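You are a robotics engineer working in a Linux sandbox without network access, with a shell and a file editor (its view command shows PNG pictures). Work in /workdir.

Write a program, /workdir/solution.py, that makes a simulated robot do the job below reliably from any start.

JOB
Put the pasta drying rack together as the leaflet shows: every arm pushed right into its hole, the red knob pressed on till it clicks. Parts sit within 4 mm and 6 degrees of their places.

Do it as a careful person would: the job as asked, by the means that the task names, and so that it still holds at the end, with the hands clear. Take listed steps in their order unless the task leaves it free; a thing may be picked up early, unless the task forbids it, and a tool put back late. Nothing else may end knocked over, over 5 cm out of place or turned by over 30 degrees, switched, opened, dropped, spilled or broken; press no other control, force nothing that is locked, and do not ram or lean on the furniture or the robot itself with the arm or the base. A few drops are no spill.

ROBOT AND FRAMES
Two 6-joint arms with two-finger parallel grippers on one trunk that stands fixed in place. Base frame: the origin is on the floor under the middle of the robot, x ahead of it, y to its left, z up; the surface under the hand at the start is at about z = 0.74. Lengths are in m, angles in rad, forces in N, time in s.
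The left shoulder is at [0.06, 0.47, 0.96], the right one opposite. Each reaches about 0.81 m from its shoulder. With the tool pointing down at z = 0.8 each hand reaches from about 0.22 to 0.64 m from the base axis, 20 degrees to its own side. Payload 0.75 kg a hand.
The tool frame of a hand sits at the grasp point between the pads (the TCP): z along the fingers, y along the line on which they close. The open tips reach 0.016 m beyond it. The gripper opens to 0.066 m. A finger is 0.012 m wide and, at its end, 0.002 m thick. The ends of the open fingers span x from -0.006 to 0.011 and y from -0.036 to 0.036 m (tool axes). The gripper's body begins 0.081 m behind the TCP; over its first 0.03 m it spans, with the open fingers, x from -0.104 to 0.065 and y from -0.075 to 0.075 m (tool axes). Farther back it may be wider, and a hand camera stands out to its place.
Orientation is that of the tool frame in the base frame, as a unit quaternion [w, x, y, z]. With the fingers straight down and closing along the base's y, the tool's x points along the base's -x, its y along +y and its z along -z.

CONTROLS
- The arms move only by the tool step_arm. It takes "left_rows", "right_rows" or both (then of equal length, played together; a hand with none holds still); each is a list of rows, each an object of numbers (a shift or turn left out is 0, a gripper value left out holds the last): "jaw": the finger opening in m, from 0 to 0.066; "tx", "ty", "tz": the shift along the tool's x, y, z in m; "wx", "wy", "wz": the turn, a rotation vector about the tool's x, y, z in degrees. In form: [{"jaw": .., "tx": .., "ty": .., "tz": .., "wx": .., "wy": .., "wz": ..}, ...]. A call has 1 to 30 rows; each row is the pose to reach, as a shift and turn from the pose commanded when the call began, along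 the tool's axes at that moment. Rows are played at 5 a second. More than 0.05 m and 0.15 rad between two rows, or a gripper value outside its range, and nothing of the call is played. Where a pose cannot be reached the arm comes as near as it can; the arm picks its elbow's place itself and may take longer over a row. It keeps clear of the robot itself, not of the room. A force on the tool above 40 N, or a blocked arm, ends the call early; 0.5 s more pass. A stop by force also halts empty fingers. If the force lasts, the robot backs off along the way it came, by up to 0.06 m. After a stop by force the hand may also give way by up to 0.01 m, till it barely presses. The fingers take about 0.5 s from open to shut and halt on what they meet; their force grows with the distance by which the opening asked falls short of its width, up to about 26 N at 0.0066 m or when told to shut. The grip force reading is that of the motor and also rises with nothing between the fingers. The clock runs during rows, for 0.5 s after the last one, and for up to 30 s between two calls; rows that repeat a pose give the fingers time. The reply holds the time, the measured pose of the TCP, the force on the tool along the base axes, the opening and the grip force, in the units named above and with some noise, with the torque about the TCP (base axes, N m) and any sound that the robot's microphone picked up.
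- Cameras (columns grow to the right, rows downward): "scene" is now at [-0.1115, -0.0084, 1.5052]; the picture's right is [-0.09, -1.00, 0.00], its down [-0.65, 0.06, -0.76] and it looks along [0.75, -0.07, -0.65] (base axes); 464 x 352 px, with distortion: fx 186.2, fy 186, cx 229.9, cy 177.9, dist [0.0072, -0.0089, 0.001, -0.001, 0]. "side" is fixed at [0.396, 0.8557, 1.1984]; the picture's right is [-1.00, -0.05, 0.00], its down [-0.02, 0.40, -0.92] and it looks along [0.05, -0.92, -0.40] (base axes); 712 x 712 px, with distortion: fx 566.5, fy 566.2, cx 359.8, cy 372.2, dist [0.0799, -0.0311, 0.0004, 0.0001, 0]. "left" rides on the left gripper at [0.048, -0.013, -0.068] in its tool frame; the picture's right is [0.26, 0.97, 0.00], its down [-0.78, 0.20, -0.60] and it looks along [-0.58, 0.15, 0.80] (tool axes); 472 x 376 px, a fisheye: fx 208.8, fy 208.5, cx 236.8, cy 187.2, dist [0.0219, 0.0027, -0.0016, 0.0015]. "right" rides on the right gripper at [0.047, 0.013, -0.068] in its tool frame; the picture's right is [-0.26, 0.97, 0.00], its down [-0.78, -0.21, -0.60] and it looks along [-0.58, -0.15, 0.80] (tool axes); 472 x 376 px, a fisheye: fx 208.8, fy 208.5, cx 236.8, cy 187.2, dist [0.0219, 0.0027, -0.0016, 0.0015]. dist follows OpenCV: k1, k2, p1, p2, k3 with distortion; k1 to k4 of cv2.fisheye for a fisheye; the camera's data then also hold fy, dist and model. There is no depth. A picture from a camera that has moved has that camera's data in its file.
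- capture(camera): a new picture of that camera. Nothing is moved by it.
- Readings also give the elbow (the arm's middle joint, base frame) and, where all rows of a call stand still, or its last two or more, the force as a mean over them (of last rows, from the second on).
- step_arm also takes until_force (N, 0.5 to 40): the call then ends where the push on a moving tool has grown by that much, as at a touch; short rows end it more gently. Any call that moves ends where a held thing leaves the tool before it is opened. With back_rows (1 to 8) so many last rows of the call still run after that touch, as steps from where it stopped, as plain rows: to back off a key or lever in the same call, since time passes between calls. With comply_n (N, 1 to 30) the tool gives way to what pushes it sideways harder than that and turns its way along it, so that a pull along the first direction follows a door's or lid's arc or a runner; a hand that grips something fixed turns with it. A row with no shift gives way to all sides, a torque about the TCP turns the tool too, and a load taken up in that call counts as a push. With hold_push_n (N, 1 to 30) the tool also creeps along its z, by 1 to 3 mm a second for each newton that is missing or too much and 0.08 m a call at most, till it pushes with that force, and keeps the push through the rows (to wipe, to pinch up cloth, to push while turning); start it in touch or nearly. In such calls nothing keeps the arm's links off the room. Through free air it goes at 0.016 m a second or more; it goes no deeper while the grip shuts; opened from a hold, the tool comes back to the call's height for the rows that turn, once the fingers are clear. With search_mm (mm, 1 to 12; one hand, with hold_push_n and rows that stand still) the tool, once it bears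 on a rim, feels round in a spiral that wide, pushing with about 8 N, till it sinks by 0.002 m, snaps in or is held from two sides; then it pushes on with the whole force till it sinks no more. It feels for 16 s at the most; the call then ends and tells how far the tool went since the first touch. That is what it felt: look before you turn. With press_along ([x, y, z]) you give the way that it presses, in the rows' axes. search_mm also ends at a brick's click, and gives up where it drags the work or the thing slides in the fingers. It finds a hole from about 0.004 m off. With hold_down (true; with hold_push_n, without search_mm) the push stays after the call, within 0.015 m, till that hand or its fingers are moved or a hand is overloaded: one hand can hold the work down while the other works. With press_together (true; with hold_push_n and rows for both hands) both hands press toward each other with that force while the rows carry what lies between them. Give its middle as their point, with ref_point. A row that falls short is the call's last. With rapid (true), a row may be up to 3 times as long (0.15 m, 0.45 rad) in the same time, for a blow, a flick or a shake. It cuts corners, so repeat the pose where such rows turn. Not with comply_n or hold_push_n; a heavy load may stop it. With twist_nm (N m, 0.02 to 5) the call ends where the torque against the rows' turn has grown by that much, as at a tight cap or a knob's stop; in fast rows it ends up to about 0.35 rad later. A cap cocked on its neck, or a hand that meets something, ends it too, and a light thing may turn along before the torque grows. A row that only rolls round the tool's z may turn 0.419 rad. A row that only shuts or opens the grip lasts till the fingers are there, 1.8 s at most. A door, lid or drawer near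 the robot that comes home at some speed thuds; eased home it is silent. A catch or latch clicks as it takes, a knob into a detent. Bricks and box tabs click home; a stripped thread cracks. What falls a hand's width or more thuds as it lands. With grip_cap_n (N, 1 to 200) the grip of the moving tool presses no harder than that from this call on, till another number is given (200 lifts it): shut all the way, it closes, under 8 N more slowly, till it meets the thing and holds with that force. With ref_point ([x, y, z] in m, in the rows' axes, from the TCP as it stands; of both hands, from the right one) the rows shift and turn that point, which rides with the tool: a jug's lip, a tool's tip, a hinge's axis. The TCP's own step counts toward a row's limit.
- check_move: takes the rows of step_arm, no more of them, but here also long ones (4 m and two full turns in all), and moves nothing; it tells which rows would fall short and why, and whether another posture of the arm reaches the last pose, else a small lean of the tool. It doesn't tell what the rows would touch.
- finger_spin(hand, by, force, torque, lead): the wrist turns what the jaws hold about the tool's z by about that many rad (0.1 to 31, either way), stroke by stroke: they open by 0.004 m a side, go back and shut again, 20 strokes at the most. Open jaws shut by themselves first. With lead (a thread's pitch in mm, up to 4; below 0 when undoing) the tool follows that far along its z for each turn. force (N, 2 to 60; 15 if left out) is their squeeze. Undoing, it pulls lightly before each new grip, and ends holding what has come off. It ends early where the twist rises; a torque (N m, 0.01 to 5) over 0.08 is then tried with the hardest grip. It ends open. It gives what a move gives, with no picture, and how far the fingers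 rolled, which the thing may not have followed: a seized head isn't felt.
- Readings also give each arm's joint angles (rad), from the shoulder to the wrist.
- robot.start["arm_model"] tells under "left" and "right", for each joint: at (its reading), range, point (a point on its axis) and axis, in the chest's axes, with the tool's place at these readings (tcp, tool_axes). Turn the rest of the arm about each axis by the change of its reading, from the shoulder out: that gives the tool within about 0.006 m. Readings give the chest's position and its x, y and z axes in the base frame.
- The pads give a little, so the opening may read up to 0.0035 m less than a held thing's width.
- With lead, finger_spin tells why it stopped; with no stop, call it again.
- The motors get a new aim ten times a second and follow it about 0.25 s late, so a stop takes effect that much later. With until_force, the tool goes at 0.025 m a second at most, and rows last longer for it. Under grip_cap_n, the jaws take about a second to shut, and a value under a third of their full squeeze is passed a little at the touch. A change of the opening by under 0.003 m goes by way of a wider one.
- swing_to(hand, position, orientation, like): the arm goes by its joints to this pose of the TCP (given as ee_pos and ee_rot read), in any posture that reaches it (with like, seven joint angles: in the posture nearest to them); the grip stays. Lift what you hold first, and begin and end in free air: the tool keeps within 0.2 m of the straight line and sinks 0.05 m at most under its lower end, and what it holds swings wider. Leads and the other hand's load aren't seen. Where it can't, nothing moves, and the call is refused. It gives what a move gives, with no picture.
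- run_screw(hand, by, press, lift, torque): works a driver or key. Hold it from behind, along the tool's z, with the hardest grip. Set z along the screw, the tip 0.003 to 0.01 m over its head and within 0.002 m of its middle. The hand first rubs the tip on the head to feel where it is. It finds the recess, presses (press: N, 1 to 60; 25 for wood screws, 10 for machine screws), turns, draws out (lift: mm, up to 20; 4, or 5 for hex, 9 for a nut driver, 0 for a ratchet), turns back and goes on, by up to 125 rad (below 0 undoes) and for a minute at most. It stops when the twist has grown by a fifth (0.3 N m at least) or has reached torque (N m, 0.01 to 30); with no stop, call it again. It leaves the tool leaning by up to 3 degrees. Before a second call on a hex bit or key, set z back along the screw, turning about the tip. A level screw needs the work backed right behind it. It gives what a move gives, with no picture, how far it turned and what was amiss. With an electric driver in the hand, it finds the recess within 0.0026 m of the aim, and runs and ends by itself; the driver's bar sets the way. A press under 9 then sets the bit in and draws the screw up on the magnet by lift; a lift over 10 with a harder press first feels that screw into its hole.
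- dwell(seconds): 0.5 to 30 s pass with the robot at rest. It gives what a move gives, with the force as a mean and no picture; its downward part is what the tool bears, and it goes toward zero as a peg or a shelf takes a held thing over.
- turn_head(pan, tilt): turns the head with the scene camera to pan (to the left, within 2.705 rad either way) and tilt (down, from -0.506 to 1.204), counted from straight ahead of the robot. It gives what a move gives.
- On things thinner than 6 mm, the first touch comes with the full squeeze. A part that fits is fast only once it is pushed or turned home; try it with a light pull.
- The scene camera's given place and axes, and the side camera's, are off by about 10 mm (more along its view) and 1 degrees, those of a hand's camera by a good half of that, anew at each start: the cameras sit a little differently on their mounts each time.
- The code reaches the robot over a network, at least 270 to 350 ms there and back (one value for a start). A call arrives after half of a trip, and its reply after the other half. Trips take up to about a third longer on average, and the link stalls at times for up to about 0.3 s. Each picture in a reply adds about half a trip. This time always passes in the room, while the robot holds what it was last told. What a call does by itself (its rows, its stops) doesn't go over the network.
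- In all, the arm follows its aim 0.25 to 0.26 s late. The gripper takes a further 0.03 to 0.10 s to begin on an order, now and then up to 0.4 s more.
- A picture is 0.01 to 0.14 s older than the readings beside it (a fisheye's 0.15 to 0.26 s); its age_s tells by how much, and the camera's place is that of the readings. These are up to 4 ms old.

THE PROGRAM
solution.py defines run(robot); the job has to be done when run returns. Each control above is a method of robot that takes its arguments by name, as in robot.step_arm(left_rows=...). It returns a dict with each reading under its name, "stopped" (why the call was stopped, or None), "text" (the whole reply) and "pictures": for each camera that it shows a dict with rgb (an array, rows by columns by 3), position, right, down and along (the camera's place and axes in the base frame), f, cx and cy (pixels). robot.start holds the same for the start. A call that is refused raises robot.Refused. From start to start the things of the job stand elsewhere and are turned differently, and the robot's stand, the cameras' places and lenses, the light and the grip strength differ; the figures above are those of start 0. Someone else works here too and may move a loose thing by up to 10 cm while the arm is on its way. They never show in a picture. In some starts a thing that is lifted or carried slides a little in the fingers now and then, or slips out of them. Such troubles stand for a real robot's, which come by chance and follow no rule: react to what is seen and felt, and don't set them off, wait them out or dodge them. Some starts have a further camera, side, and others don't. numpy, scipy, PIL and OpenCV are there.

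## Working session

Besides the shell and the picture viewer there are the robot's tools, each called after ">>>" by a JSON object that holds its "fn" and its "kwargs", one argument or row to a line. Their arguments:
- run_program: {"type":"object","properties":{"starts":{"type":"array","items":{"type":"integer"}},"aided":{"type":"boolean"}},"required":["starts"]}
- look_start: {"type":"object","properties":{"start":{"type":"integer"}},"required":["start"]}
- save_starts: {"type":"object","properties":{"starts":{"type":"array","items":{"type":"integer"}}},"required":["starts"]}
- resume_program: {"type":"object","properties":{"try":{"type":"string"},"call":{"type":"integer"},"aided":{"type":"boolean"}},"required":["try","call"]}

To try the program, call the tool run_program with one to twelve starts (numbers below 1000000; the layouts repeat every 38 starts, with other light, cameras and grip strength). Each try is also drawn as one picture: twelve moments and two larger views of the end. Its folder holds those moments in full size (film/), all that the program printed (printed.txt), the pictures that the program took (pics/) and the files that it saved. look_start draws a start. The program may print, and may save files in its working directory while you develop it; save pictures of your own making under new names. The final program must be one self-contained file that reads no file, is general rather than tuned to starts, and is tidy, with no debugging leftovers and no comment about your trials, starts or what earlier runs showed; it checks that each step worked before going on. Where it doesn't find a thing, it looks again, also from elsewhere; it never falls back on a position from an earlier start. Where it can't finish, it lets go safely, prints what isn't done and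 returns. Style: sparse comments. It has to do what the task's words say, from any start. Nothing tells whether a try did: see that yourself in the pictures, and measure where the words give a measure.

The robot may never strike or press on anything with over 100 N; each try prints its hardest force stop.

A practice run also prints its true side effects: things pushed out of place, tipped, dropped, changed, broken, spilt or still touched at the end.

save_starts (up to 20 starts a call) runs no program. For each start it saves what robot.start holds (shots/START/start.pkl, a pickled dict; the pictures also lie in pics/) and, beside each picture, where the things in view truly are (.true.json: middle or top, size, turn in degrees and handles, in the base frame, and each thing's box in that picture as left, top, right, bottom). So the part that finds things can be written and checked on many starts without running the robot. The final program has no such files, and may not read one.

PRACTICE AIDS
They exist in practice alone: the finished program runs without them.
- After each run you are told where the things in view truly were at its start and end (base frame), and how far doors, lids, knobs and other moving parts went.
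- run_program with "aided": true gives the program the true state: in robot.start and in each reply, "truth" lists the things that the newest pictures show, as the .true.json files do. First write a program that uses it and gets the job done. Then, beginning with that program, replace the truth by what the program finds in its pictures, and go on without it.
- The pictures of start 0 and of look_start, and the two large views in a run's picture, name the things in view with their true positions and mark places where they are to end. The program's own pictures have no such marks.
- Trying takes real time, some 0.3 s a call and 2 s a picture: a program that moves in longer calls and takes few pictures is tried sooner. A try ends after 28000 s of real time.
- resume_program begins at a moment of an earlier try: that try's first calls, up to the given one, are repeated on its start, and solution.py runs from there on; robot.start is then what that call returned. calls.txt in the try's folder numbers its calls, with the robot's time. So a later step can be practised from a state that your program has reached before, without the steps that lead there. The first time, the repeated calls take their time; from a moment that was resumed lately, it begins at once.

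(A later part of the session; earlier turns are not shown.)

```bash
cd /workdir && cat src/a_geo.py src/b_vis.py src/c_shapes.py
```

```text
"""Puts the pasta drying rack together: post into foot, eight arms from the bottom up, knob on top."""
import itertools
from dataclasses import dataclass

import cv2
import numpy as np
from numpy.linalg import inv, norm
from scipy.sparse.csgraph import dijkstra
from scipy.spatial.transform import Rotation

X, Y, Z = np.eye(3)
DEG = np.pi / 180


# ---------------------------------------------------------------- poses

def unit(v):
    v = np.asarray(v, float)
    return v / (norm(v, axis=-1, keepdims=True) + 1e-12)


def rot(v):
    return Rotation.from_rotvec(v).as_matrix()


def rotvec(T):
    return Rotation.from_matrix(T[:3, :3]).as_rotvec()


def frame(p=(0, 0, 0), R=np.eye(3)):
    T = np.eye(4)
    T[:3, :3], T[:3, 3] = R, p
    return T


def turn(v):
    return frame(R=rot(v))


def apply(T, P):
    return np.asarray(P) @ T[:3, :3].T + T[:3, 3]


def twist(x):
    return frame(x[:3], rot(x[3:]))


def gap(A, B):
    """The shift and turn, in A's axes, that take A to B."""
    D = inv(A) @ B
    return np.r_[D[:3, 3], rotvec(D)]


def blend(A, B, share):
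    return A @ twist(gap(A, B) * share)


def between(a, b):
    """The smallest rotation that takes direction a to b."""
    axis = np.cross(a, b)
    return rot(unit(axis) * np.arctan2(norm(axis), np.dot(a, b)))


def heading(v):
    return np.arctan2(v[1], v[0])


def wrap(angle, period=2 * np.pi):
    return (angle + period / 2) % period - period / 2


def aim(azimuth, pitch, roll=0.0):
    """Tool axes: fingers toward azimuth, pitch below level; at roll 0 the camera is underneath."""
    return rot(Z * azimuth) @ rot(Y * (np.pi / 2 + pitch)) @ rot(Z * roll)


# ---------------------------------------------------------------- pictures and edge fitting
# A shape maps the eye's place in a thing's frame to its visible edge points.
# Each point is a row: place, tangent, and the way to the brighter side (zero if not known).

def line(a, b, n, bright=(0, 0, 0)):
    a, b = np.asarray(a, float), np.asarray(b, float)
    P = a + np.outer((np.arange(n) + 0.5) / n, b - a)
    return np.c_[P, np.tile(np.r_[unit(b - a), bright], (n, 1))]


def arc(r, z, middle, half, n, bright=0):
    t = middle + half * ((2 * np.arange(n) + 1) / n - 1)
    out = np.c_[np.cos(t), np.sin(t), 0 * t]
    return np.c_[r * out + z * Z, np.cross(Z, out), bright * out]


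def flanks(eye, r, z0, z1, n, bright=0):
    half = np.arccos(min(r / norm(eye[:2]), 1))
    outs = [rot(Z * (heading(eye) + s * half)) @ X for s in (1, -1)]
    return np.vstack([line(r * o + z0 * Z, r * o + z1 * Z, n, bright * o) for o in outs])


def moved(T, E):
    return np.c_[apply(T, E[:, :3]), E[:, 3:6] @ T[:3, :3].T, E[:, 6:] @ T[:3, :3].T]


def spread(shift, angle, pivot=(0, 0, 0)):
    """Covariance of a pose, in its own axes, that may shift and may turn about pivot."""
    A = np.eye(6)
    A[:3, 3:] = np.cross(np.asarray(pivot, float), np.eye(3)).T
    return A @ np.diag(np.r_[np.ones(3) * shift, np.ones(3) * angle] ** 2) @ A.T


@dataclass
class Fit:
    pose: np.ndarray
    info: np.ndarray
    share: float
    score: float


class View:
    def __init__(self, picture, pose=None):
        self.rgb = picture["rgb"].astype(np.float32)
        u, _, v = np.linalg.svd(np.c_[picture["right"], picture["down"], picture["along"]])
        self.pose = frame(picture["position"], u @ v) if pose is None else pose
        self.fisheye = picture["model"] == "fisheye"
        self.dist = [float(k) for k in picture["dist"]]
        self.focal = np.float32([picture["f"], picture["fy"]])
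        self.centre = np.float32([picture["cx"], picture["cy"]])
        rows, cols = np.indices(self.rgb.shape[:2])
        self.free = np.ones(rows.shape, np.float32)
        if self.fisheye:
            self.free[np.hypot(cols - self.centre[0], rows - self.centre[1]) > 228] = 0
        self.level = np.percentile(self.rgb[self.free > 0].mean(1), 75) / 170
        self.maps = {}

    def lens(self, P):
        x, y, z, k = P[..., 0], P[..., 1], P[..., 2], self.dist
        if self.fisheye:
            r = np.sqrt(x * x + y * y) + 1e-9
            t = np.arctan2(r, z)
            s = np.minimum(t * t, 2.5)
            g = t * (1 + s * (k[0] + s * (k[1] + s * (k[2] + s * k[3])))) / r
            u, v = x * g, y * g
        else:
            x, y = x / np.maximum(z, 1e-3), y / np.maximum(z, 1e-3)
            s = np.minimum(x * x + y * y, 2.5)
            g = 1 + s * (k[0] + s * (k[1] + s * k[4]))
            u = x * g + 2 * k[2] * x * y + k[3] * (s + 2 * x * x)
            v = y * g + 2 * k[3] * x * y + k[2] * (s + 2 * y * y)
        return np.stack([u, v], -1) * self.focal + self.centre

    def project(self, P):
        return self.lens(apply(inv(self.pose), P))

    def eye(self, T):
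        return apply(inv(T), self.pose[:3, 3])

    def sample(self, uv, image=None):
        image = self.rgb if image is None else image
        flat = uv.reshape(-1, 2).astype(np.float32)
        grid = np.resize(flat, (len(flat) // 1024 + 1, 1024, 2))
        out = cv2.remap(image, grid, None, cv2.INTER_LINEAR).reshape((-1,) + image.shape[2:])
        return out[:len(flat)].reshape(uv.shape[:-1] + image.shape[2:])

    def hide(self, P, margin=2):
        """Leaves out the part of the picture that the convex body with points P covers."""
        hull = cv2.convexHull(np.clip(self.project(P), -2000, 2000).astype(np.int32))
        cv2.fillConvexPoly(self.free, hull, 0)
        cv2.polylines(self.free, [hull], True, 0, 2 * margin + 1)
        self.maps = {}

    def linearise(self, T, E):
        """Pixels of the edge points, their normals and polarity, and how they move with T."""
        M = inv(self.pose) @ T
        P = apply(M, E[:, :3])
        uv = self.lens(P)
        G = np.stack([self.lens(P + 1e-5 * M[:3, i]) - uv for i in range(3)], -1) / 1e-5
        normal = unit(np.einsum("nij,nj->ni", G, E[:, 3:6]))[:, ::-1] * [-1, 1]
        g = np.einsum("ni,nij->nj", normal, G)
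        return uv, normal, np.sign((g * E[:, 6:]).sum(1)), np.c_[g, np.cross(E[:, :3], g)]

    def probe(self, uv, normal, polarity, reach):
        """Offset and weight of the likeliest edge along each normal."""
        s = np.arange(-reach - 1, reach + 1.01, 0.5)
        at = uv[:, None] + s[:, None] * normal[:, None]
        along = (normal[:, ::-1] * [-1, 1])[:, None]
        profile = sum(self.sample(at + k * along) for k in (-1.2, 0, 1.2)) / 3
        step = (profile[:, 2:] - profile[:, :-2]) / self.level
        free = self.sample(at, self.free) > 0.99
        g = norm(step, axis=2) * (step.sum(2) * polarity[:, None] >= 0)
        peak = (g[:, 1:-1] >= g[:, 2:]) & (g[:, 1:-1] > g[:, :-2]) & free[:, :-4] & free[:, 4:]
        rank = peak * np.sqrt(g[:, 1:-1]) * np.exp(-(s[2:-2] / reach) ** 2)
        n, i = np.arange(len(uv)), rank.argmax(1)
        a, b, c = g[n, i], g[n, i + 1], g[n, i + 2]
        weight = (rank.max(1) > 0) * np.clip((b - 2.5) / 8, 0, 1)
        offset = s[i + 2] + 0.25 * (a - c) / np.minimum(a - 2 * b + c, -1e-6)
        return np.where(weight > 0, offset, 0), weight, free[:, len(s) // 2 - 2:len(s) // 2 + 3].all(1)

    def refine(self, shape, T, cov, reaches=(5, 3, 2, 2), prior=None):
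        prior, stiff = T if prior is None else prior, inv(cov) * 0.5
        for reach in reaches:
            uv, normal, polarity, J = self.linearise(T, shape(self.eye(T)))
            offset, weight, seen = self.probe(uv, normal, polarity, reach)
            pull, dx = stiff @ gap(T, prior), np.zeros(6)
            for width in reach * np.array([0.8, 0.5, 0.35, 0.3]):
                w = weight / (1 + ((J @ dx - offset) / width) ** 2) ** 2
                info = J.T @ (J * w[:, None]) + stiff
                dx = np.linalg.solve(info, J.T @ (w * offset) + pull)
            T = T @ twist(dx)
        hits = (np.sqrt(weight) * np.exp(-((J @ dx - offset) / 0.8) ** 2))[seen].sum()
        x = gap(prior, T)
        return Fit(T, info, hits / max(seen.sum(), 0.3 * len(seen)), hits - 0.3 * seen.sum() - x @ stiff @ x)

    def edge_maps(self, slack):
        """Edge strength within slack pixels, for 16 directions with a polarity and 16 without."""
        if slack not in self.maps:
            soft = cv2.GaussianBlur(self.rgb, (0, 0), 0.8) / (8 * self.level)
            gx, gy = cv2.Sobel(soft, -1, 1, 0), cv2.Sobel(soft, -1, 0, 1)
            steps = [gx * float(np.cos(a)) + gy * float(np.sin(a)) for a in np.arange(8) * np.pi / 8]
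            sizes = [np.sqrt(cv2.transform(s * s, np.ones((1, 3)))) for s in steps]
            free = cv2.erode(self.free, np.ones((3, 3)))
            plain = [np.maximum(sizes[k] - sizes[k - 4], 0) * free for k in range(8)]
            plain = [m / (m + 6) for m in plain]
            signed = [plain[k % 8] * ((cv2.transform(steps[k % 8], np.ones((1, 3))) > 0) == (k < 8)) for k in range(16)]
            disc = cv2.getStructuringElement(cv2.MORPH_ELLIPSE, (2 * slack + 1,) * 2)
            maps = [cv2.GaussianBlur(cv2.dilate(m, disc), (0, 0), 0.5 + 0.5 * slack) for m in signed + plain]
            maps = [(m - 0.5 * cv2.blur(m, (41, 41)) - 0.1) * free for m in maps]
            self.maps[slack] = np.pad(np.stack(maps + maps[16:]), ((0, 0), (1, 1), (1, 1)))
        return self.maps[slack]

    def rate(self, T, E, x, slack):
        """How well the edges E match at each of the poses T @ twist(x)."""
        M, maps = inv(self.pose) @ T, self.edge_maps(slack)
        R = np.float32(M[:3, :3] @ rot(x[:, 3:])).transpose(0, 2, 1)
        t = np.float32(apply(M, x[:, :3]))[:, None]
        uv = self.lens(np.float32(E[:, :3]) @ R + t)
        d = self.lens(np.float32(E[:, :3] + 1e-3 * E[:, 3:6]) @ R + t) - uv
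        polarity = self.linearise(T, E)[2]
        way = np.rint(np.arctan2(d[..., 0], -d[..., 1]) * (8 / np.pi)).astype(np.int32)
        way = (way + 8 * (polarity < 0)) % 16 + 16 * (polarity == 0)
        col, row = (np.clip(uv[..., i] + 1.5, 0, maps.shape[2 - i] - 1).astype(np.int32) for i in (0, 1))
        return maps[way, row, col].mean(1)

    def search(self, shape, T, cov, count=12000):
        """Fits of the shape anywhere within cov of T, the best first."""
        rng, root = np.random.default_rng(0), np.linalg.cholesky(cov)
        E = shape(self.eye(T))
        E = E[::len(E) // 60 + 1]
        J = self.linearise(T, E)[3] @ root
        metric = J.T @ J / len(J)
        x = rng.standard_normal((count, 6)) * 1.3
        for slack, keep in ((5, 150), (5, 100), (3, 60), (3, 40), (2, 20), (1, 6)):
            x = x[np.argsort(0.002 * (x * x).sum(1) - self.rate(T, E, x @ root.T, slack))]
            best = []
            while len(x) and len(best) < keep:
                best.append(x[0])
                x = x[(((x - x[0]) @ metric) * (x - x[0])).sum(1) > 4]
            jitter = np.linalg.cholesky(inv(metric * 3 / slack ** 2 + np.eye(6) * 2))
            x = np.vstack([best, np.repeat(best, 3000 // keep, 0) + rng.standard_normal((len(best) * (3000 // keep), 6)) @ jitter.T])
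        fits = [self.refine(shape, T @ twist(root @ b), cov, (4, 3, 2, 2), T) for b in best]
        return sorted(fits, key=lambda f: -f.score)


# ---------------------------------------------------------------- the parts
# Frames: foot at the socket's mouth, post at the tenon's end, knob at the peg's end (all z up);
# a dowel (one of the rack's arms) at its middle with z along it; a board at the middle of its top.

TABLE = 0.74
FOOT_HALF, FOOT_HEIGHT, SOCKET_HALF = 0.08, 0.026, 0.0126
POST_R, POST_LENGTH, TENON_HALF, TENON_LENGTH = 0.02, 0.245, 0.011, 0.02
HOLE_SLOPE, HOLE_DEPTH = 30 * DEG, 0.025
DOWEL_R, DOWEL_HALF = 0.006, 0.075
PAD = np.array([0.0037, 0, 0.002])
QUARTERS = [turn(Z * k * np.pi / 2) for k in range(4)]


def hole(i):
    """Frame of the i-th hole's mouth on the post, z pointing into the hole."""
    return turn(Z * 135 * DEG * i) @ frame([POST_R, 0, 0.1031 + 0.01668 * i], aim(np.pi, HOLE_SLOPE))


def hole_rim(bore=0.0066, flare=0.2, start=0.0035, n=16):
    t = np.arange(n) * 2 * np.pi / n
    out, depth, H = np.c_[np.cos(t), np.sin(t), 0 * t], np.zeros(n), hole(0)
    for _ in range(10):
        P = out * (bore + flare * np.maximum(start - depth, 0))[:, None] + np.outer(depth, Z)
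        depth += norm(apply(H, P)[:, :2], axis=1) - POST_R
    return np.c_[P, unit(np.roll(P, -1, 0) - np.roll(P, 1, 0)), out]


HOLES = [hole(i) for i in range(8)]
RIMS = [moved(H, hole_rim()) for H in HOLES]


def fingers_shape(width):
    E = []
    for side in ([1, 1, 1], [1, -1, 1]):
        tip = np.array([PAD[0], width / 2, 0.016])
        for a, b, bright in (([-4.2, 0, 0], [4.2, 0, 0], Z), ([-5.5, 0, -1.5], [-10.6, 0, -30], -X),
                             ([5.6, 0, -1.5], [12.5, 8.5, -30], X)):
            E.append(line((tip + np.array(a) / 1000) * side, (tip + np.array(b) / 1000) * side, 12, bright))
    return lambda eye: np.vstack(E)


def finger_hulls(width):
    P = np.array([[-5.3, 0, 16], [5.3, 0, 16], [-5.3, 2, 16], [5.3, 2, 16], [-20, 0, -65], [22, 14, -37],
                  [24, 28, -40], [-24, 28, -40], [20, 10, -70], [20, 28, -70]]) / 1000 + [PAD[0], width / 2, 0]
    P = np.array([a + (b - a) * t for a in P for b in P for t in (0, 0.25, 0.5)])
    return P, P * [1, -1, 1]


def outline(half_x, half_y, r):
    E = []
    for k, Q in enumerate(QUARTERS):
        a, b = (half_y, half_x) if k % 2 else (half_x, half_y)
        E += [moved(Q, line([a, r - b, 0], [a, b - r, 0], 10, X)),
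              moved(Q @ frame([a - r, b - r, 0]), arc(r, 0, np.pi / 4, np.pi / 4, 4, 1))]
    return np.vstack(E)


def slab(eye, E, height):
    facing = (unit(eye - E[:, :3]) * E[:, 6:]).sum(1)
    low, crease = E[facing > 0.1], E[facing > 0.3]
    low[:, 2] -= height
    crease[:, 6:] *= -1
    return np.vstack([E[facing < -0.05], low, crease])


FOOT_OUTLINE = outline(FOOT_HALF, FOOT_HALF, 0.0203)
SOCKET = np.vstack([moved(Q, line([SOCKET_HALF, -0.01, 0], [SOCKET_HALF, 0.01, 0], 6, X)) for Q in QUARTERS])


def foot_shape(eye):
    E = slab(eye, FOOT_OUTLINE, FOOT_HEIGHT - 0.002)
    return np.vstack([E, SOCKET[unit(eye - SOCKET[:, :3])[:, 2] * 0.4 < np.abs((unit(eye) * SOCKET[:, 6:]).sum(1))]])


def plain_post_shape(eye):
    near = heading(eye)
    E = [flanks(eye, POST_R, TENON_LENGTH + 0.004, POST_LENGTH - 0.003, 30), arc(POST_R, TENON_LENGTH, near, 1.2, 12)]
    if eye[2] > POST_LENGTH + 0.01:
        E += [arc(POST_R - 0.0005, POST_LENGTH, near + np.pi, 1.2, 12), arc(0.005, POST_LENGTH, 0, np.pi, 8, 1)]
    else:
        E.append(arc(POST_R, POST_LENGTH - 0.0005, near, 1.2, 12))
    return np.vstack(E)


def post_shape(eye, first_open=0, tenon=True):
    E = [plain_post_shape(eye)]
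    for rim in RIMS[first_open:]:
        facing = (unit(eye - rim[:, :3])[:, :2] * rim[:, :2]).sum(1) / POST_R
        if facing.mean() > 0.3:
            E.append(rim[facing > 0.15])
    for Q in QUARTERS if tenon else ():
        e, h = Q[:3, :3].T @ eye, TENON_HALF
        seen = TENON_LENGTH - 0.002 - max(e[2] - TENON_LENGTH, 0) * 0.009 / (norm(e[:2]) - POST_R)
        if e[0] > 0.03 and seen > 0:
            E.append(moved(Q, line([h, -0.009, 0], [h, 0.009, 0], 6)))
        if (e[0] > h) != (e[1] > h) and seen > 0:
            E.append(moved(Q, line([h, h, 0.002], [h, h, 0.002 + seen], 5)))
    return np.vstack(E)


def dowel_shape(eye, bright=0, start=-DOWEL_HALF):
    E = [flanks(eye, DOWEL_R, start + 0.003, DOWEL_HALF - 0.003, 24, bright)]
    for end in (1, -1) if start == -DOWEL_HALF else (1,):
        side = heading(eye) + (np.pi if eye[2] * end > DOWEL_HALF else 0)
        rim = arc(DOWEL_R - 0.0006, end * (DOWEL_HALF - 0.0003), side, 0.9, 6)
        rim[:, 8] = end * bright
        E.append(rim)
    return np.vstack(E)
```

```bash
cd /workdir && cat src/d_arm.py src/e_rig.py
```

```text
# ---------------------------------------------------------------- arm geometry and path planning

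SHOULDER = np.array([0.06, -0.47, 0.96])
UPPER, FORE, HAND, BEND = 0.30594, 0.3, 0.2, 0.1974
LOW = np.array([-3.054, -1.815, 0.035, -3.054, -1.833, -3.054])
HIGH = np.array([3.054, 1.2217, 3.107, 3.054, 2.199, 3.054])

# Bodies are sets of balls: x, y, z, radius.
FINGER = np.array([[3, 2, 11, 6], [3, 4, 0, 9], [3, 7, -13, 13], [-7, 11, -28, 13], [14, 11, -28, 13],
                   [-10, 15, -42, 15], [18, 15, -42, 15], [3, 18, -62, 22]]) / 1000
PALM = np.array([[x, y, -85, 20] for x in (-11, 17) for y in (-60, -30, 0, 30, 60)]
                + [[56, 13, -80, 14], [-4, 0, -110, 32], [0, 0, -145, 37], [0, 0, -175, 35], [0, 0, -200, 35],
                   [-80, 0, -112, 30], [-45, 0, -120, 20]]) / 1000
NOTHING = np.zeros((0, 4))


def rod(a, b, r):
    n = int(norm(np.subtract(b, a)) / max(1.2 * r, 0.015)) + 2
    return np.c_[np.linspace(a, b, n), np.full(n, r)]


def placed(T, balls):
    return np.c_[apply(T, balls[:, :3]), balls[:, 3]]


def spin(axis, angles):
    return rot(np.outer(angles, axis))


class Chain:
    """Kinematics of one arm, for many postures at once; the left arm mirrors the right."""

    def __init__(self, side):
        self.flip = np.array([1, -1.0 if side == "left" else 1, 1])
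        self.shoulder = SHOULDER * self.flip

    def links(self, q):
        q = np.atleast_2d(q)
        base = spin(Z, q[:, 0])
        elbow = SHOULDER + (base @ spin(Y, q[:, 1] + BEND))[..., 2] * UPPER
        fore = base @ spin(Y, q[:, 1] + q[:, 2])
        wrist = elbow + fore[..., 2] * FORE
        R = fore @ spin(Z, q[:, 3]) @ spin(Y, q[:, 4]) @ spin(Z, q[:, 5])
        T = np.tile(np.eye(4), (len(q), 1, 1))
        T[:, :3, :3], T[:, :3, 3] = R * np.outer(self.flip, self.flip), (wrist + R[..., 2] * HAND) * self.flip
        return elbow * self.flip, wrist * self.flip, T

    def forward(self, q):
        T = self.links(q)[2]
        return T if np.ndim(q) == 2 else T[0]

    def inverse(self, T):
        """Both wrist solutions for each pose, and their margin to the limits (below 0: out of reach)."""
        T = np.reshape(T, (-1, 4, 4))
        R = T[:, :3, :3] * np.outer(self.flip, self.flip)
        w = T[:, :3, 3] * self.flip - R[..., 2] * HAND - SHOULDER
        reach = norm(w, axis=1)
        d = np.clip(reach, 0.05, UPPER + FORE - 1e-6)
        yaw, lean = np.arctan2(w[:, 1], w[:, 0]), np.arctan2(norm(w[:, :2], axis=1), w[:, 2])
        upper = lean - np.arccos((UPPER ** 2 + d * d - FORE ** 2) / (2 * UPPER * d))
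        fore = lean + np.arccos((FORE ** 2 + d * d - UPPER ** 2) / (2 * FORE * d))
        W = (spin(Z, yaw) @ spin(Y, fore)).transpose(0, 2, 1) @ R
        q = np.stack([np.c_[yaw, upper - BEND, fore - upper + BEND, np.arctan2(s * W[:, 1, 2], s * W[:, 0, 2]),
                            s * np.arccos(np.clip(W[:, 2, 2], -1, 1)), np.arctan2(s * W[:, 2, 1], -s * W[:, 2, 0])]
                      for s in (1, -1)], 1)
        margin = np.minimum(np.minimum(q - LOW, HIGH - q).min(2), 6 * (UPPER + FORE - reach)[:, None])
        return q, margin

    def trace(self, poses, q):
        """The postures that lead on from q through the poses; None if the arm can't follow."""
        path = []
        for options, margin in zip(*self.inverse(np.array(poses))):
            k = np.abs(options - q).max(1).argmin()
            if margin[k] < 0 or np.abs(options[k] - q).max() > 1.7:
                return None
            q = options[k]
            path.append(q)

    def body(self, q, width, load=NOTHING):
        """Balls of fingers, load, palm and arm, in that order, for each posture."""
        elbow, wrist, T = self.links(q)
        finger = FINGER + [0, width / 2, 0, 0]
        hand = np.vstack([finger, finger * [1, -1, 1, 1], load, PALM * np.r_[self.flip, 1]])
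        centres = hand[:, :3] @ T[:, :3, :3].transpose(0, 2, 1) + T[:, None, :3, 3]
        arm = [wrist + (elbow - wrist) * t for t in np.linspace(0.13, 1, 7)] + [(elbow + self.shoulder) / 2]
        radii = np.r_[hand[:, 3], [0.036] * 6, 0.05, 0.05]
        centres = np.concatenate([centres, np.stack(arm, 1)], 1)
        return np.concatenate([centres, np.broadcast_to(radii[:, None], centres.shape[:2] + (1,))], 2)


def spacing(bodies, balls):
    """For each ball of each body, the room to the nearest of the other balls."""
    if not len(balls):
        return np.ones(bodies.shape[:2])
    P, O = np.float32(bodies[..., :3].reshape(-1, 3)), np.float32(balls[:, :3])
    near = [(np.sqrt(np.maximum((p * p).sum(1)[:, None] - 2 * p @ O.T + (O * O).sum(1), 0)) - np.float32(balls[:, 3])).min(1)
            for p in np.array_split(P, len(P) // 4000 + 1)]
    return np.concatenate(near).reshape(bodies.shape[:2]) - bodies[..., 3]


def steps(a, b, size=0.06):
    n = int(np.abs((b - a) * [1, 1, 1, 0.55, 0.55, 0.45]).max() / size) + 1
    return a + np.outer(np.arange(1, n + 1) / n, b - a)


def find_path(chain, start, goal, room):
    """Via postures from start to goal that keep clear of everything; room rates postures."""
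    rng = np.random.default_rng(1)
    ends = room(np.array([start, goal]))
    nodes = [start, goal]
    for q in (start, goal):
        T = chain.forward(q)
        for up, back in ((0.06, 0), (0, 0.06), (0.06, 0.06), (0.15, 0.03), (0.1, 0.12), (0.25, 0.1)):
            lifted = chain.trace([frame(Z * up * t) @ T @ frame(-Z * back * t) for t in (0.3, 0.6, 1)], q)
            nodes += [] if lifted is None else [lifted[-1]]
    mixes = start + np.outer(rng.random(60), goal - start) + rng.normal([0, -0.35, 0, 0, 0, 0], 0.3, (60, 6))
    mixes = np.clip(mixes, LOW + 0.1, HIGH - 0.1)
    nodes = np.vstack([nodes, mixes[room(mixes) > 0.05][:16]])
    cost = norm((nodes[:, None] - nodes) * [1, 1, 1, 0.3, 0.4, 0.2], axis=2) + 0.05
    checked = set()
    while True:
        total, before = dijkstra(np.where(np.isfinite(cost), cost, 0), indices=0, return_predecessors=True)
        if not np.isfinite(total[1]):
            return None
        route = [1]
        while route[0]:
            route.insert(0, before[route[0]])
        fresh = [edge for edge in zip(route, route[1:]) if edge not in checked]
        if not fresh:
            return nodes[route]
        for a, b in fresh:
            path = steps(nodes[a], nodes[b], 0.025)
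            free, tips = room(path), chain.forward(path)[:, :3, 3]
            away = norm(tips[:, None] - chain.forward(nodes[:2])[:, :3, 3], axis=2)
            needed = np.minimum((ends - 0.004 + 0.1 * away).min(1), 0.015)
            wanted = np.minimum((ends + 0.4 * away).min(1), 0.05)
            cost[a, b] += np.inf if (free < needed).any() else 12 * np.maximum(wanted - free, 0).sum()
            checked.add((a, b))


# ---------------------------------------------------------------- driving the robot

OPEN = 0.066


class Trouble(Exception):
    """A step didn't work."""


def friction_band(chain, q):
    """How far each joint rests from its command after a move up, and after a move down."""
    elbow, wrist, T = chain.links(q)
    way = unit(wrist - chain.shoulder - np.outer(wrist[:, 2] - chain.shoulder[2], Z))
    e, w, t = (((p - chain.shoulder) * way).sum(1) for p in (elbow, wrist, T[:, :3, 3]))
    a, b = (e + w + t)[:, None] / 3, ((w + t) / 2 - e)[:, None]
    up = np.array([-1.5, 0, -11, -4, 0.3, -0.8]) + a * [0, 13, 0, 0, 0, 0] + b * [0, 0, 38, 0, 0, 0]
    down = np.array([0.6, 3.6, 3, -1.4, 4.2, 0.2]) + a * [0, 77, 0, 0, 0, 0] + b * [0, 0, 32, 0, 0, 0]
    return up / 1000, down / 1000


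def straight(A, B, step=0.01):
    x = gap(A, B)
    n = int(max(norm(x[:3]) / step, norm(x[3:]) / (5 * step))) + 1
    return [A @ twist(x * (k + 1) / n) for k in range(n)]


class Arm(Chain):
    def __init__(self, rig, side):
        super().__init__(side)
        self.rig, self.side = rig, side
        self.command, self.bias = self.pose, np.zeros(6)
        self.mount = self.camera_fix = None
        self.load = NOTHING

    def reading(self, name):
        return self.rig.state[f"{self.side}_{name}"]

    @property
    def pose(self):
        return frame(self.reading("ee_pos"), Rotation.from_quat(np.roll(self.reading("ee_rot"), -1)).as_matrix())

    @property
    def q(self):
        return np.delete(self.reading("joint angles"), 2)

    @property
    def width(self):
        return self.reading("width")

    def balls(self):
        return self.body(self.q, self.width, self.load)[0]

    def play(self, poses, jaw=None, **options):
        rows = []
        for T in poses:
            rows += straight(rows[-1] if rows else self.command, T, 0.028)
        for k in range(0, len(rows), 30):
            shifts = [gap(self.command, T) * np.repeat([1, 1 / DEG], 3) for T in rows[k:k + 30]]
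            shifts = [dict(zip(("tx", "ty", "tz", "wx", "wy", "wz"), x.tolist())) for x in shifts]
            shifts = shifts if jaw is None else [dict(x, jaw=jaw) for x in shifts]
            reply = self.rig.call("step_arm", **{self.side + "_rows": shifts}, **options)
            self.command = rows[k:k + 30][-1]
            if reply["stopped"]:
                self.resync()
                raise Trouble(f"the {self.side} arm was stopped: {reply['stopped']}")

    def lead(self, path, before):
        """The commands that bring the joints to the postures of path in spite of friction and sag."""
        way = np.clip(np.diff(path, axis=0, prepend=before[None]) / 0.001, -1, 1)
        up, down = friction_band(self, path)
        return path - (up + down) / 2 - way * (up - down) / 2 - self.bias

    def exact_q(self):
        path = self.trace([self.pose], self.q)
        return self.q if path is None else path[0]

    def learn(self, q):
        miss = self.exact_q() - q
        if np.abs(miss).max() < 0.1:
            self.bias = np.clip(self.bias + 0.6 * np.clip(miss, -0.02, 0.02), -0.04, 0.04)

    def swing(self, q):
        order = self.lead(q[None], self.q)[0]
        T = self.forward(order)
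        reply = self.rig.call("swing_to", hand=self.side, position=T[:3, 3].tolist(), like=np.insert(order, 2, 0).tolist(),
                              orientation=np.roll(Rotation.from_matrix(T[:3, :3]).as_quat(), 1).tolist())
        self.command = T
        return reply

    def resync(self):
        self.swing(self.q)

    def slide(self, *poses, step=0.01, free=True, **options):
        """Straight from where the hand is through the poses; free: nothing is touched at the end."""
        line_up = [self.pose]
        for T in poses:
            line_up += straight(line_up[-1], T, step)
        path = self.trace(line_up[1:], self.q)
        if path is None:
            raise Trouble(f"the {self.side} arm can't reach")
        self.play(self.forward(self.lead(path, self.exact_q())), **options)
        if free:
            self.learn(path[-1])

    def settle(self, T, tolerance=0.001, tries=4):
        for _ in range(tries):
            x = gap(self.pose, T)
            if norm(x[:3]) < tolerance and norm(x[3:]) < 15 * tolerance:
                break
            self.slide(T)

    def stages(self, a, b):
        """Splits a joint move so that the tool runs nearly straight in each part."""
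        tips = self.forward(np.linspace(a, b, 9))[:, :3, 3]
        if norm(tips - np.linspace(tips[0], tips[-1], 9), axis=1).max() < 0.035 and np.abs(b - a).max() < 2:
            return [b]
        return self.stages(a, (a + b) / 2) + self.stages((a + b) / 2, b)

    def travel(self, goal, jaw=None, ignore=()):
        width = max(self.width, jaw or 0)
        route = find_path(self, self.q, goal, lambda q: self.rig.room(self, q, width, self.load, ignore))
        if route is None:
            raise Trouble(f"no clear way for the {self.side} arm")
        for a, b in zip(route, route[1:]):
            for q in self.stages(a, b):
                if self.swing(q)["stopped"]:
                    self.resync()
                    raise Trouble(f"the {self.side} arm was stopped on its way")
        self.learn(goal)
        if jaw is not None and abs(jaw - self.width) > 0.002:
            self.grip(jaw)

    def grip(self, jaw):
        self.play([self.command] * 2, jaw)

    def look(self):
        view = View(self.rig.picture(self.side))
        view.pose = view.pose @ self.camera_fix
        view.tool = view.pose @ inv(self.mount)
        for hull in finger_hulls(self.width):
            view.hide(apply(view.tool, hull))
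        return view

    def calibrate(self):
        """Finds how the camera truly sits on the hand from the outline of the open fingers."""
        view = View(self.rig.picture(self.side))
        fit = view.search(fingers_shape(self.width), self.pose, spread(0.006, 0.008, view.eye(self.pose)), 4000)[0]
        if fit.share < 0.65:
            return False
        self.mount = inv(fit.pose) @ view.pose
        self.camera_fix = inv(view.pose) @ self.pose @ self.mount
        return True


class Rig:
    def __init__(self, robot):
        self.robot, self.state = robot, robot.start
        self.left, self.right = Arm(self, "left"), Arm(self, "right")
        self.bodies = {}

    def call(self, name, **arguments):
        try:
            reply = getattr(self.robot, name)(**arguments)
        except self.robot.Refused as refusal:
            raise Trouble(f"{name} was refused: {refusal}")
        if "left_ee_pos" in reply:
            self.state = reply
        return reply

    def picture(self, camera):
        return self.call("capture", camera=camera)["pictures"][camera]

    def other(self, arm):
        return self.left if arm is self.right else self.right

    def room(self, arm, q, width, load=NOTHING, ignore=()):
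        """How clear the arm is of the table, the things and the other arm in each posture."""
        bodies = arm.body(q, width, load)
        things = [balls for name, balls in self.bodies.items() if name not in ignore]
        things += [] if "arm" in ignore else [self.other(arm).balls()]
        x, z, r = bodies[..., 0], bodies[..., 2], bodies[..., 3]
        room = np.minimum(spacing(bodies, np.vstack(things + [NOTHING])), z - r - TABLE)
        trunk = np.maximum(x - 0.17, z - 0.92) - r
        return np.minimum(room, trunk).min(1)
```

```bash
cd /workdir && cat exp/dev.py exp/e10.py exp/e12.py tools/dv.py
```

```text
import pickle,time,traceback
np.set_printoptions(precision=4, suppress=True, linewidth=160)
LOG=[]; NOTES=[]
class Logged:
    def __init__(s,r):
        s._r=r; s.start=r.start; s.Refused=r.Refused; LOG.append(('start',{},r.start)); s.truth=r.start.get('truth')
    def __getattr__(s,n):
        f=getattr(s._r,n)
        def g(**k):
            try: o=f(**k)
            except s.Refused as e: print("REFUSED",n,k if n=="swing_to" else "",e); raise
            LOG.append((n,k,o)); s.truth=o.get('truth',s.truth)
            ex=[l for l in o['text'].split('\n') if not l.startswith(('t:','left_','right_','chest','head','taken','left joints allow','right joints allow','every row'))]
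            if ex: print(len(LOG)-1,'NOTE',ex)
            return o
        return g
    def thing(s,n): return [t for t in s.truth if t['name']==n]
def run(robot):
    try: main(Logged(robot))
    except Exception: traceback.print_exc(file=__import__('sys').stdout)
    finally: pickle.dump(LOG,open('log.pkl','wb')); pickle.dump(NOTES,open('notes.pkl','wb'))
def note(tag,**k): NOTES.append(dict(k,tag=tag,call=len(LOG)-1))
def mm(x): return (np.asarray(x)*np.repeat([1000,1/DEG],3)[:len(x)]).round(1)
def post_truth(r):
    t=r.thing('rack post')[0]; return frame(np.array(t['centre'])-Z*POST_LENGTH/2,rot(Z*t['yaw']*DEG))
def foot_truth(r):
    t=r.thing('rack foot')[0]; return frame(np.array(t['centre'])+Z*FOOT_HEIGHT/2,rot(Z*t['yaw']*DEG))
def goto(arm,T,**k):
    q,m=arm.inverse(T); q,m=q[0],m[0]; c=np.abs(q-arm.q).sum(1)+100*(m<0.02)
    if c.min()>100: raise Trouble('no ik %s %s'%(q,m))
    arm.travel(q[c.argmin()],**k)
def snap(arm,v,tag,T,**k): note(tag,T=T,cam=v.pose,tool=v.tool,width=arm.width,**k)
def ready(g,mounts=None):
    for a in (g.left,g.right):
        a.slide(frame(Z*0.05)@a.pose@frame(-Z*0.03))
    for a in (g.right,g.left):
        goto(a,frame(np.array([0.33,-0.33,1.13])*a.flip,aim(0,55*DEG))); a.resync(); print(a.calibrate())
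def pick_dowel(g,r,a,k,pitch=45):
    ds=sorted([t for t in r.thing('drying arm') if t['centre'][1]*a.flip[1]<0 and t['centre'][2]<0.775],key=lambda t:t['centre'][0]); t=ds[k]
    az=t['yaw']*DEG; az=az if np.sin(az)*a.flip[1]>0 else az+np.pi
    D=frame(t['centre'],aim(az,0)); G=frame(apply(D,-Z*0.005),aim(az,pitch*DEG,np.pi))@frame(-PAD); inhand=inv(G)@D
    goto(a,G@frame(-Z*0.06),jaw=0.042)
    for back in (0.025,0):
        v=a.look(); f=v.search(lambda e:dowel_shape(e,-1),D,spread(0.006,0.03,v.eye(D)))[0]; snap(a,v,'dowel',f.pose); print('dowel %.2f'%f.share,mm(gap(D,f.pose)))
        D=frame(f.pose[:3,3],between(D[:3,2],f.pose[:3,2])@D[:3,:3]); G=D@inv(inhand); a.slide(G@frame(-Z*back))
    a.settle(G,0.0015); a.grip(0.02); a.grip(0.0); print('width',a.width,mm(gap(G,a.pose))); inhand=inv(a.pose)@D
    a.slide(frame(Z*0.06)@a.pose)
    return inhand
def adjoint(T):
    A=np.kron(np.eye(2),T[:3,:3]); A[:3,3:]=np.cross(T[:3,3],T[:3,:3].T).T; return A
def relative(a,b):
    T=inv(a.pose)@b.pose; A=adjoint(inv(T)); return T,inv(b.info)+A@inv(a.info)@A.T
def fuse(items):
    T0=items[0][0]; H=sum(inv(c) for T,c in items); return T0@twist(np.linalg.solve(H,sum(inv(c)@gap(T0,T) for T,c in items))),inv(H)
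def dowel_hull(D,z0=0): return apply(D,np.array([[.006*np.cos(a),.006*np.sin(a),z] for a in np.arange(8)*np.pi/4 for z in np.linspace(z0,.075,4)]))
def main(r):
    g=Rig(r); L,R=g.left,g.right
    P=post_truth(r); F=foot_truth(r)
    g.bodies['post']=placed(P,rod(Z*.02,Z*.23,.021))
    goto(R,frame([0.33,-0.3,1.1],aim(0,55*DEG))); goto(L,frame([0.33,0.33,1.13],aim(0,55*DEG)))
    print(L.calibrate(),R.calibrate(),L.mount[:3,3],R.mount[:3,3])
    turnby=wrap(heading(F[:3,0])-heading(P[:3,0]),np.pi/2); az=-42*DEG-turnby/2
    G=frame(P[:3,3]+Z*0.2,aim(az,55*DEG))@frame(-PAD); inhand=inv(G)@P
    goto(L,G@frame([0,0,-0.07]))
    for back in (0.04,0.0):
        v=L.look(); f=v.search(post_shape,P,spread(0.008,0.04,v.eye(P)))[0]; note('post',T=f.pose,cam=v.pose); print('post',f.share,mm(gap(P,f.pose))); P=f.pose
        G=P@inv(inhand); L.slide(G@frame([0,0,-back])); print(mm(gap(L.pose,G@frame([0,0,-back]))))
    L.settle(G,0.0015); L.grip(0.045); L.grip(0.0); print('width',L.width)
    del g.bodies['post']
    L.slide(frame(Z*0.07)@L.pose)
    goto(R,frame(F[:3,3]+[-0.045,-0.07,0.06],aim(57*DEG,58*DEG)))
    v=R.look(); f=v.search(foot_shape,F,spread(0.008,0.04,v.eye(F)))[0]; note('foot',T=f.pose,cam=v.pose); print('foot',f.share,mm(gap(F,f.pose))); F0=F; F=f.pose
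    k=int(np.round((heading(P[:3,0])+turnby-heading(F[:3,0]))/(np.pi/2)))%4; F=F@QUARTERS[k]; F0=F0@QUARTERS[k]
    goto(L,F0@frame(Z*0.03)@inv(inhand),ignore=('arm',))
    def see(guess,wide):
        v=R.look(); f=v.search(post_shape,guess,spread(0.008,0.04,Z*.1))[0] if wide else v.refine(post_shape,guess,spread(0.003,0.02,Z*.1),(6,4,3,2,2))
        note('post',T=f.pose,cam=v.pose); print(len(LOG)-1,'see %.2f'%f.share,mm(gap(F,f.pose)),'truth',mm(gap(F0,post_truth(r))),r.thing('rack post')[0]['tilt'],L.reading('wrist_force')); return f.pose
    S=see(L.pose@inhand,True)
    def move(S,goal,**k):
        old=L.pose; L.slide(old@inhand@inv(S)@goal@inv(inhand),**k); return see(S@inv(inhand)@inv(old)@L.pose@inhand,False)
    for att in range(4):
        for i in range(8):
            S=move(S,F@frame(Z*0.003)); x=gap(F,S)
            if norm(x[:2])<0.0008 and norm(x[3:])<0.015: break
        S=move(S,F@frame(Z*-0.008),free=False,step=0.004)
        if gap(F,S)[2]<-0.002: break
    for z in (-0.02,-0.025,-0.03,-0.04):
        S=move(S,F@frame(Z*z),free=False,step=0.004)
    L.slide(L.pose,free=False); L.grip(OPEN); see(S,False)
    L.slide(L.pose@frame(-Z*0.06)); L.look()
def main(r):
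    g=Rig(r); L,R=g.left,g.right
    ready(g); r.capture(camera='side')
    P0=post_truth(r); F=foot_truth(r)
    g.bodies['post']=placed(P0,rod(Z*.02,Z*.23,.021))
    for i,k,oaz in ((6,1,50),(3,2,20)):
        inhand=pick_dowel(g,r,L,k); L.load=placed(inhand,rod(-Z*.07,Z*.07,.007)); P=P0
        best=None
        for rho in np.arange(-80,81,10):
            pose=lambda s:P@HOLES[i]@turn(Z*rho*DEG)@frame(Z*(s-DOWEL_HALF))@inv(inhand)
            q,m=L.inverse(np.array([pose(-0.035),pose(0.025)]))
            for b in (0,1):
                room=g.room(L,q[:,b],0.012).min(); sc=min(m[:,b].min(),0.3)+min(np.abs(q[:,b,4]).min(),0.4)+10*min(room,0.02)-0.002*abs(abs(rho)-40)
                if m[:,b].min()>0.05 and (best is None or sc>best[0]): best=(sc,rho,q[0,b],room)
        rho=best[1]; L.travel(best[2]); H=HOLES[i]@turn(Z*rho*DEG); print('rho',rho)
        c=apply(P@HOLES[i],-Z*0.025); Ro=aim(oaz*DEG,35*DEG); goto(R,frame(c,Ro)@frame([0,0,-0.065])@frame([0.0,0,0]))
        PP={L:P,R:P}; rel=None
        def see(wide=False):
            nonlocal inhand,rel
            sh=lambda e:post_shape(e,0,False); cov=spread(0.008,0.04,Z*0.15); items=[]; sq=[]
            for a in (L,R):
                v=a.look(); ds=lambda e:dowel_shape(e,0,0.01)
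                if a is L:
                    D=v.tool@inhand; f=v.search(ds,D,spread([0.002,0.001,0.008],[0.02,0.1,0.01]),3000)[0] if wide else v.refine(ds,D,spread([0.002,0.001,0.004],[0.02,0.04,0.01]),(6,4,3,2))
                    v.hide(dowel_hull(f.pose)); tool=v.tool
                p=v.search(sh,PP[a],cov)[0]; PP[a]=p.pose; snap(a,v,'post',p.pose)
                if a is R:
                    D=p.pose@items[0][0]; c=spread([0.004,0.004,0.004],[0.05,0.05,0.01],Z*.075); f=v.search(ds,D,c,3000)[0]
                snap(a,v,'held',f.pose); items.append(relative(p,f)); sq+=[p.share,f.share]
            rel,c=fuse(items); tip=lambda T:mm(gap(HOLES[i],T@frame(Z*DOWEL_HALF)@turn(-Z*rho*DEG)))
            inhand=inv(tool)@PP[L]@rel
            print(len(LOG)-1,np.round(sq,2),tip(items[0][0])[:3],tip(items[1][0])[:3],tip(rel)[:5],L.reading('wrist_force'),[(t['centre'],t['yaw'],t['tilt']) for t in r.thing('rack foot')])
        see(True)
        at=lambda s,up:PP[L]@HOLES[i]@frame([-up,0,s])@turn(Z*rho*DEG)@frame(-Z*DOWEL_HALF)@inv(inhand)
        for s in (-0.015,-0.009,-0.009):
            L.slide(at(s,0.0015)); see()
        G=at(0,0.001)
        for s in (0.002,0.008,0.014,0.02,0.026,0.032):
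            L.slide(G@inhand@frame(Z*s)@inv(inhand),free=False,step=0.004); see()
        L.slide(L.pose,free=False); L.grip(0.03); L.load=NOTHING; L.slide(L.pose@frame(-Z*0.05)); L.look(); R.look(); r.capture(camera='side')
        print([(t['centre'],t['yaw'],t['tilt'],t['foot_top_z']) for t in r.truth if t['centre'][2]>0.8 or t['name']=='rack foot'])
        P0=post_truth(r); g.bodies[i]=placed(P0@HOLES[i],rod(-Z*.125,Z*0,.007))
import sys,glob,pickle,json,time
sys.path.insert(0,'/workdir/tools')
for f in sorted(glob.glob('/workdir/src/[a-y]_*.py')): exec(compile(open(f).read(),f,'exec'))
np.set_printoptions(precision=4, suppress=True, linewidth=170)
import cam
def q2R(q): return Rotation.from_quat([q[1],q[2],q[3],q[0]]).as_matrix()
def tool(o,h): return frame(o[h+'_ee_pos'],q2R(o[h+'_ee_rot']))
def load(run): return pickle.load(open(glob.glob(f'/workdir/runs/{run}*/log.pkl')[0],'rb'))
def shots(L,c):
    last=None
    for i,l in enumerate(L):
        n,o=l[0],l[2]
        if 'left_ee_pos' in o: last=o
        if n=='capture' and c in o['pictures']: yield i,o['pictures'][c],last,o.get('truth')
def draw(v,items,sc=2,gamma=1):
    im=cv2.resize((255*(v.rgb[...,::-1]/255)**gamma*(0.7+0.3*v.free[...,None])).astype(np.uint8),None,fx=sc,fy=sc,interpolation=cv2.INTER_CUBIC)
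    for (shape,T),c in zip(items,[(255,0,0),(0,255,0),(255,255,0),(255,0,255),(0,0,255)]*9):
        for u in v.project(apply(T,shape(v.eye(T))[:,:3])): cv2.circle(im,tuple(int(a) for a in np.clip((u+0.5)*sc,-1e4,1e4)),1,c,-1)
    return im
def crop(im,c,half,sc):
    c=np.clip((np.array(c)+.5)*sc,0,[im.shape[1],im.shape[0]]).astype(int); return cv2.copyMakeBorder(im,half,half,half,half,0)[c[1]:c[1]+2*half,c[0]:c[0]+2*half]
def sheet(ims,cols,out='/workdir/tmp/a.png',labels=None):
    h=max(i.shape[0] for i in ims); w=max(i.shape[1] for i in ims); S=np.zeros(((len(ims)+cols-1)//cols*h,cols*w,3),np.uint8)
    for k,im in enumerate(ims):
        im=im.copy()
        if labels: cv2.putText(im,str(labels[k]),(3,14),0,0.5,(0,255,0),1)
        S[k//cols*h:k//cols*h+im.shape[0],k%cols*w:k%cols*w+im.shape[1]]=im
    cv2.imwrite(out,S)
def bundle(items,mk,g0,gs,iters=6,scale=None,reaches=(2,2)):
    # items: [view,T,cov,prior,arg]; mk(g,arg)->shape ; shared parameters g
    g=np.array(g0,float); gs=np.array(gs,float); n=len(g)
    for it in range(iters):
        Hs=np.diag(gs**-2.); bs=(g0-g)/gs**2; sh=[]
        for I in items:
            v,T,cov,prior,arg=I; f=v.refine(mk(g,arg),T,cov,reaches,prior); I[1]=T=f.pose; sh.append(f.share); eye=v.eye(T)
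            E=mk(g,arg)(eye); uv,nr,pol,J=v.linearise(T,E); off,w,seen=v.probe(uv,nr,pol,2); w=w/(1+(off/0.7)**2)**2
            try: Jg=np.stack([((mk(g+np.eye(n)[i]*1e-6,arg)(eye)[:,:3]-E[:,:3])*J[:,:3]).sum(1)/1e-6 for i in range(n)],1)
            except ValueError: continue
            A=np.c_[Jg,J]; H=A.T@(A*w[:,None]); b=A.T@(w*off); H[n:,n:]+=inv(cov)*.5; b[n:]+=inv(cov)*.5@gap(T,prior)
            K=H[:n,n:]@inv(H[n:,n:]); Hs+=H[:n,:n]-K@H[n:,:n]; bs+=b[:n]-K@b[n:]
        g=g+np.linalg.solve(Hs,bs); print(it,'share %.3f'%np.mean(sh),(g*(1000 if scale is None else np.array(scale))).round(2))
    print('sd',(np.sqrt(np.diag(inv(Hs)))*0.3*(1000 if scale is None else np.array(scale))).round(2))
    return g
def notes(run): return pickle.load(open(glob.glob(f'/workdir/runs/{run}*/notes.pkl')[0],'rb'))
def noteview(L,n):
    c=[k for k in L[n['call']][2]['pictures']][0]; v=View(L[n['call']][2]['pictures'][c],n.get('cam'))
    if 'tool' in n:
        for hull in finger_hulls(n['width']): v.hide(apply(n['tool'],hull))
    return v
```

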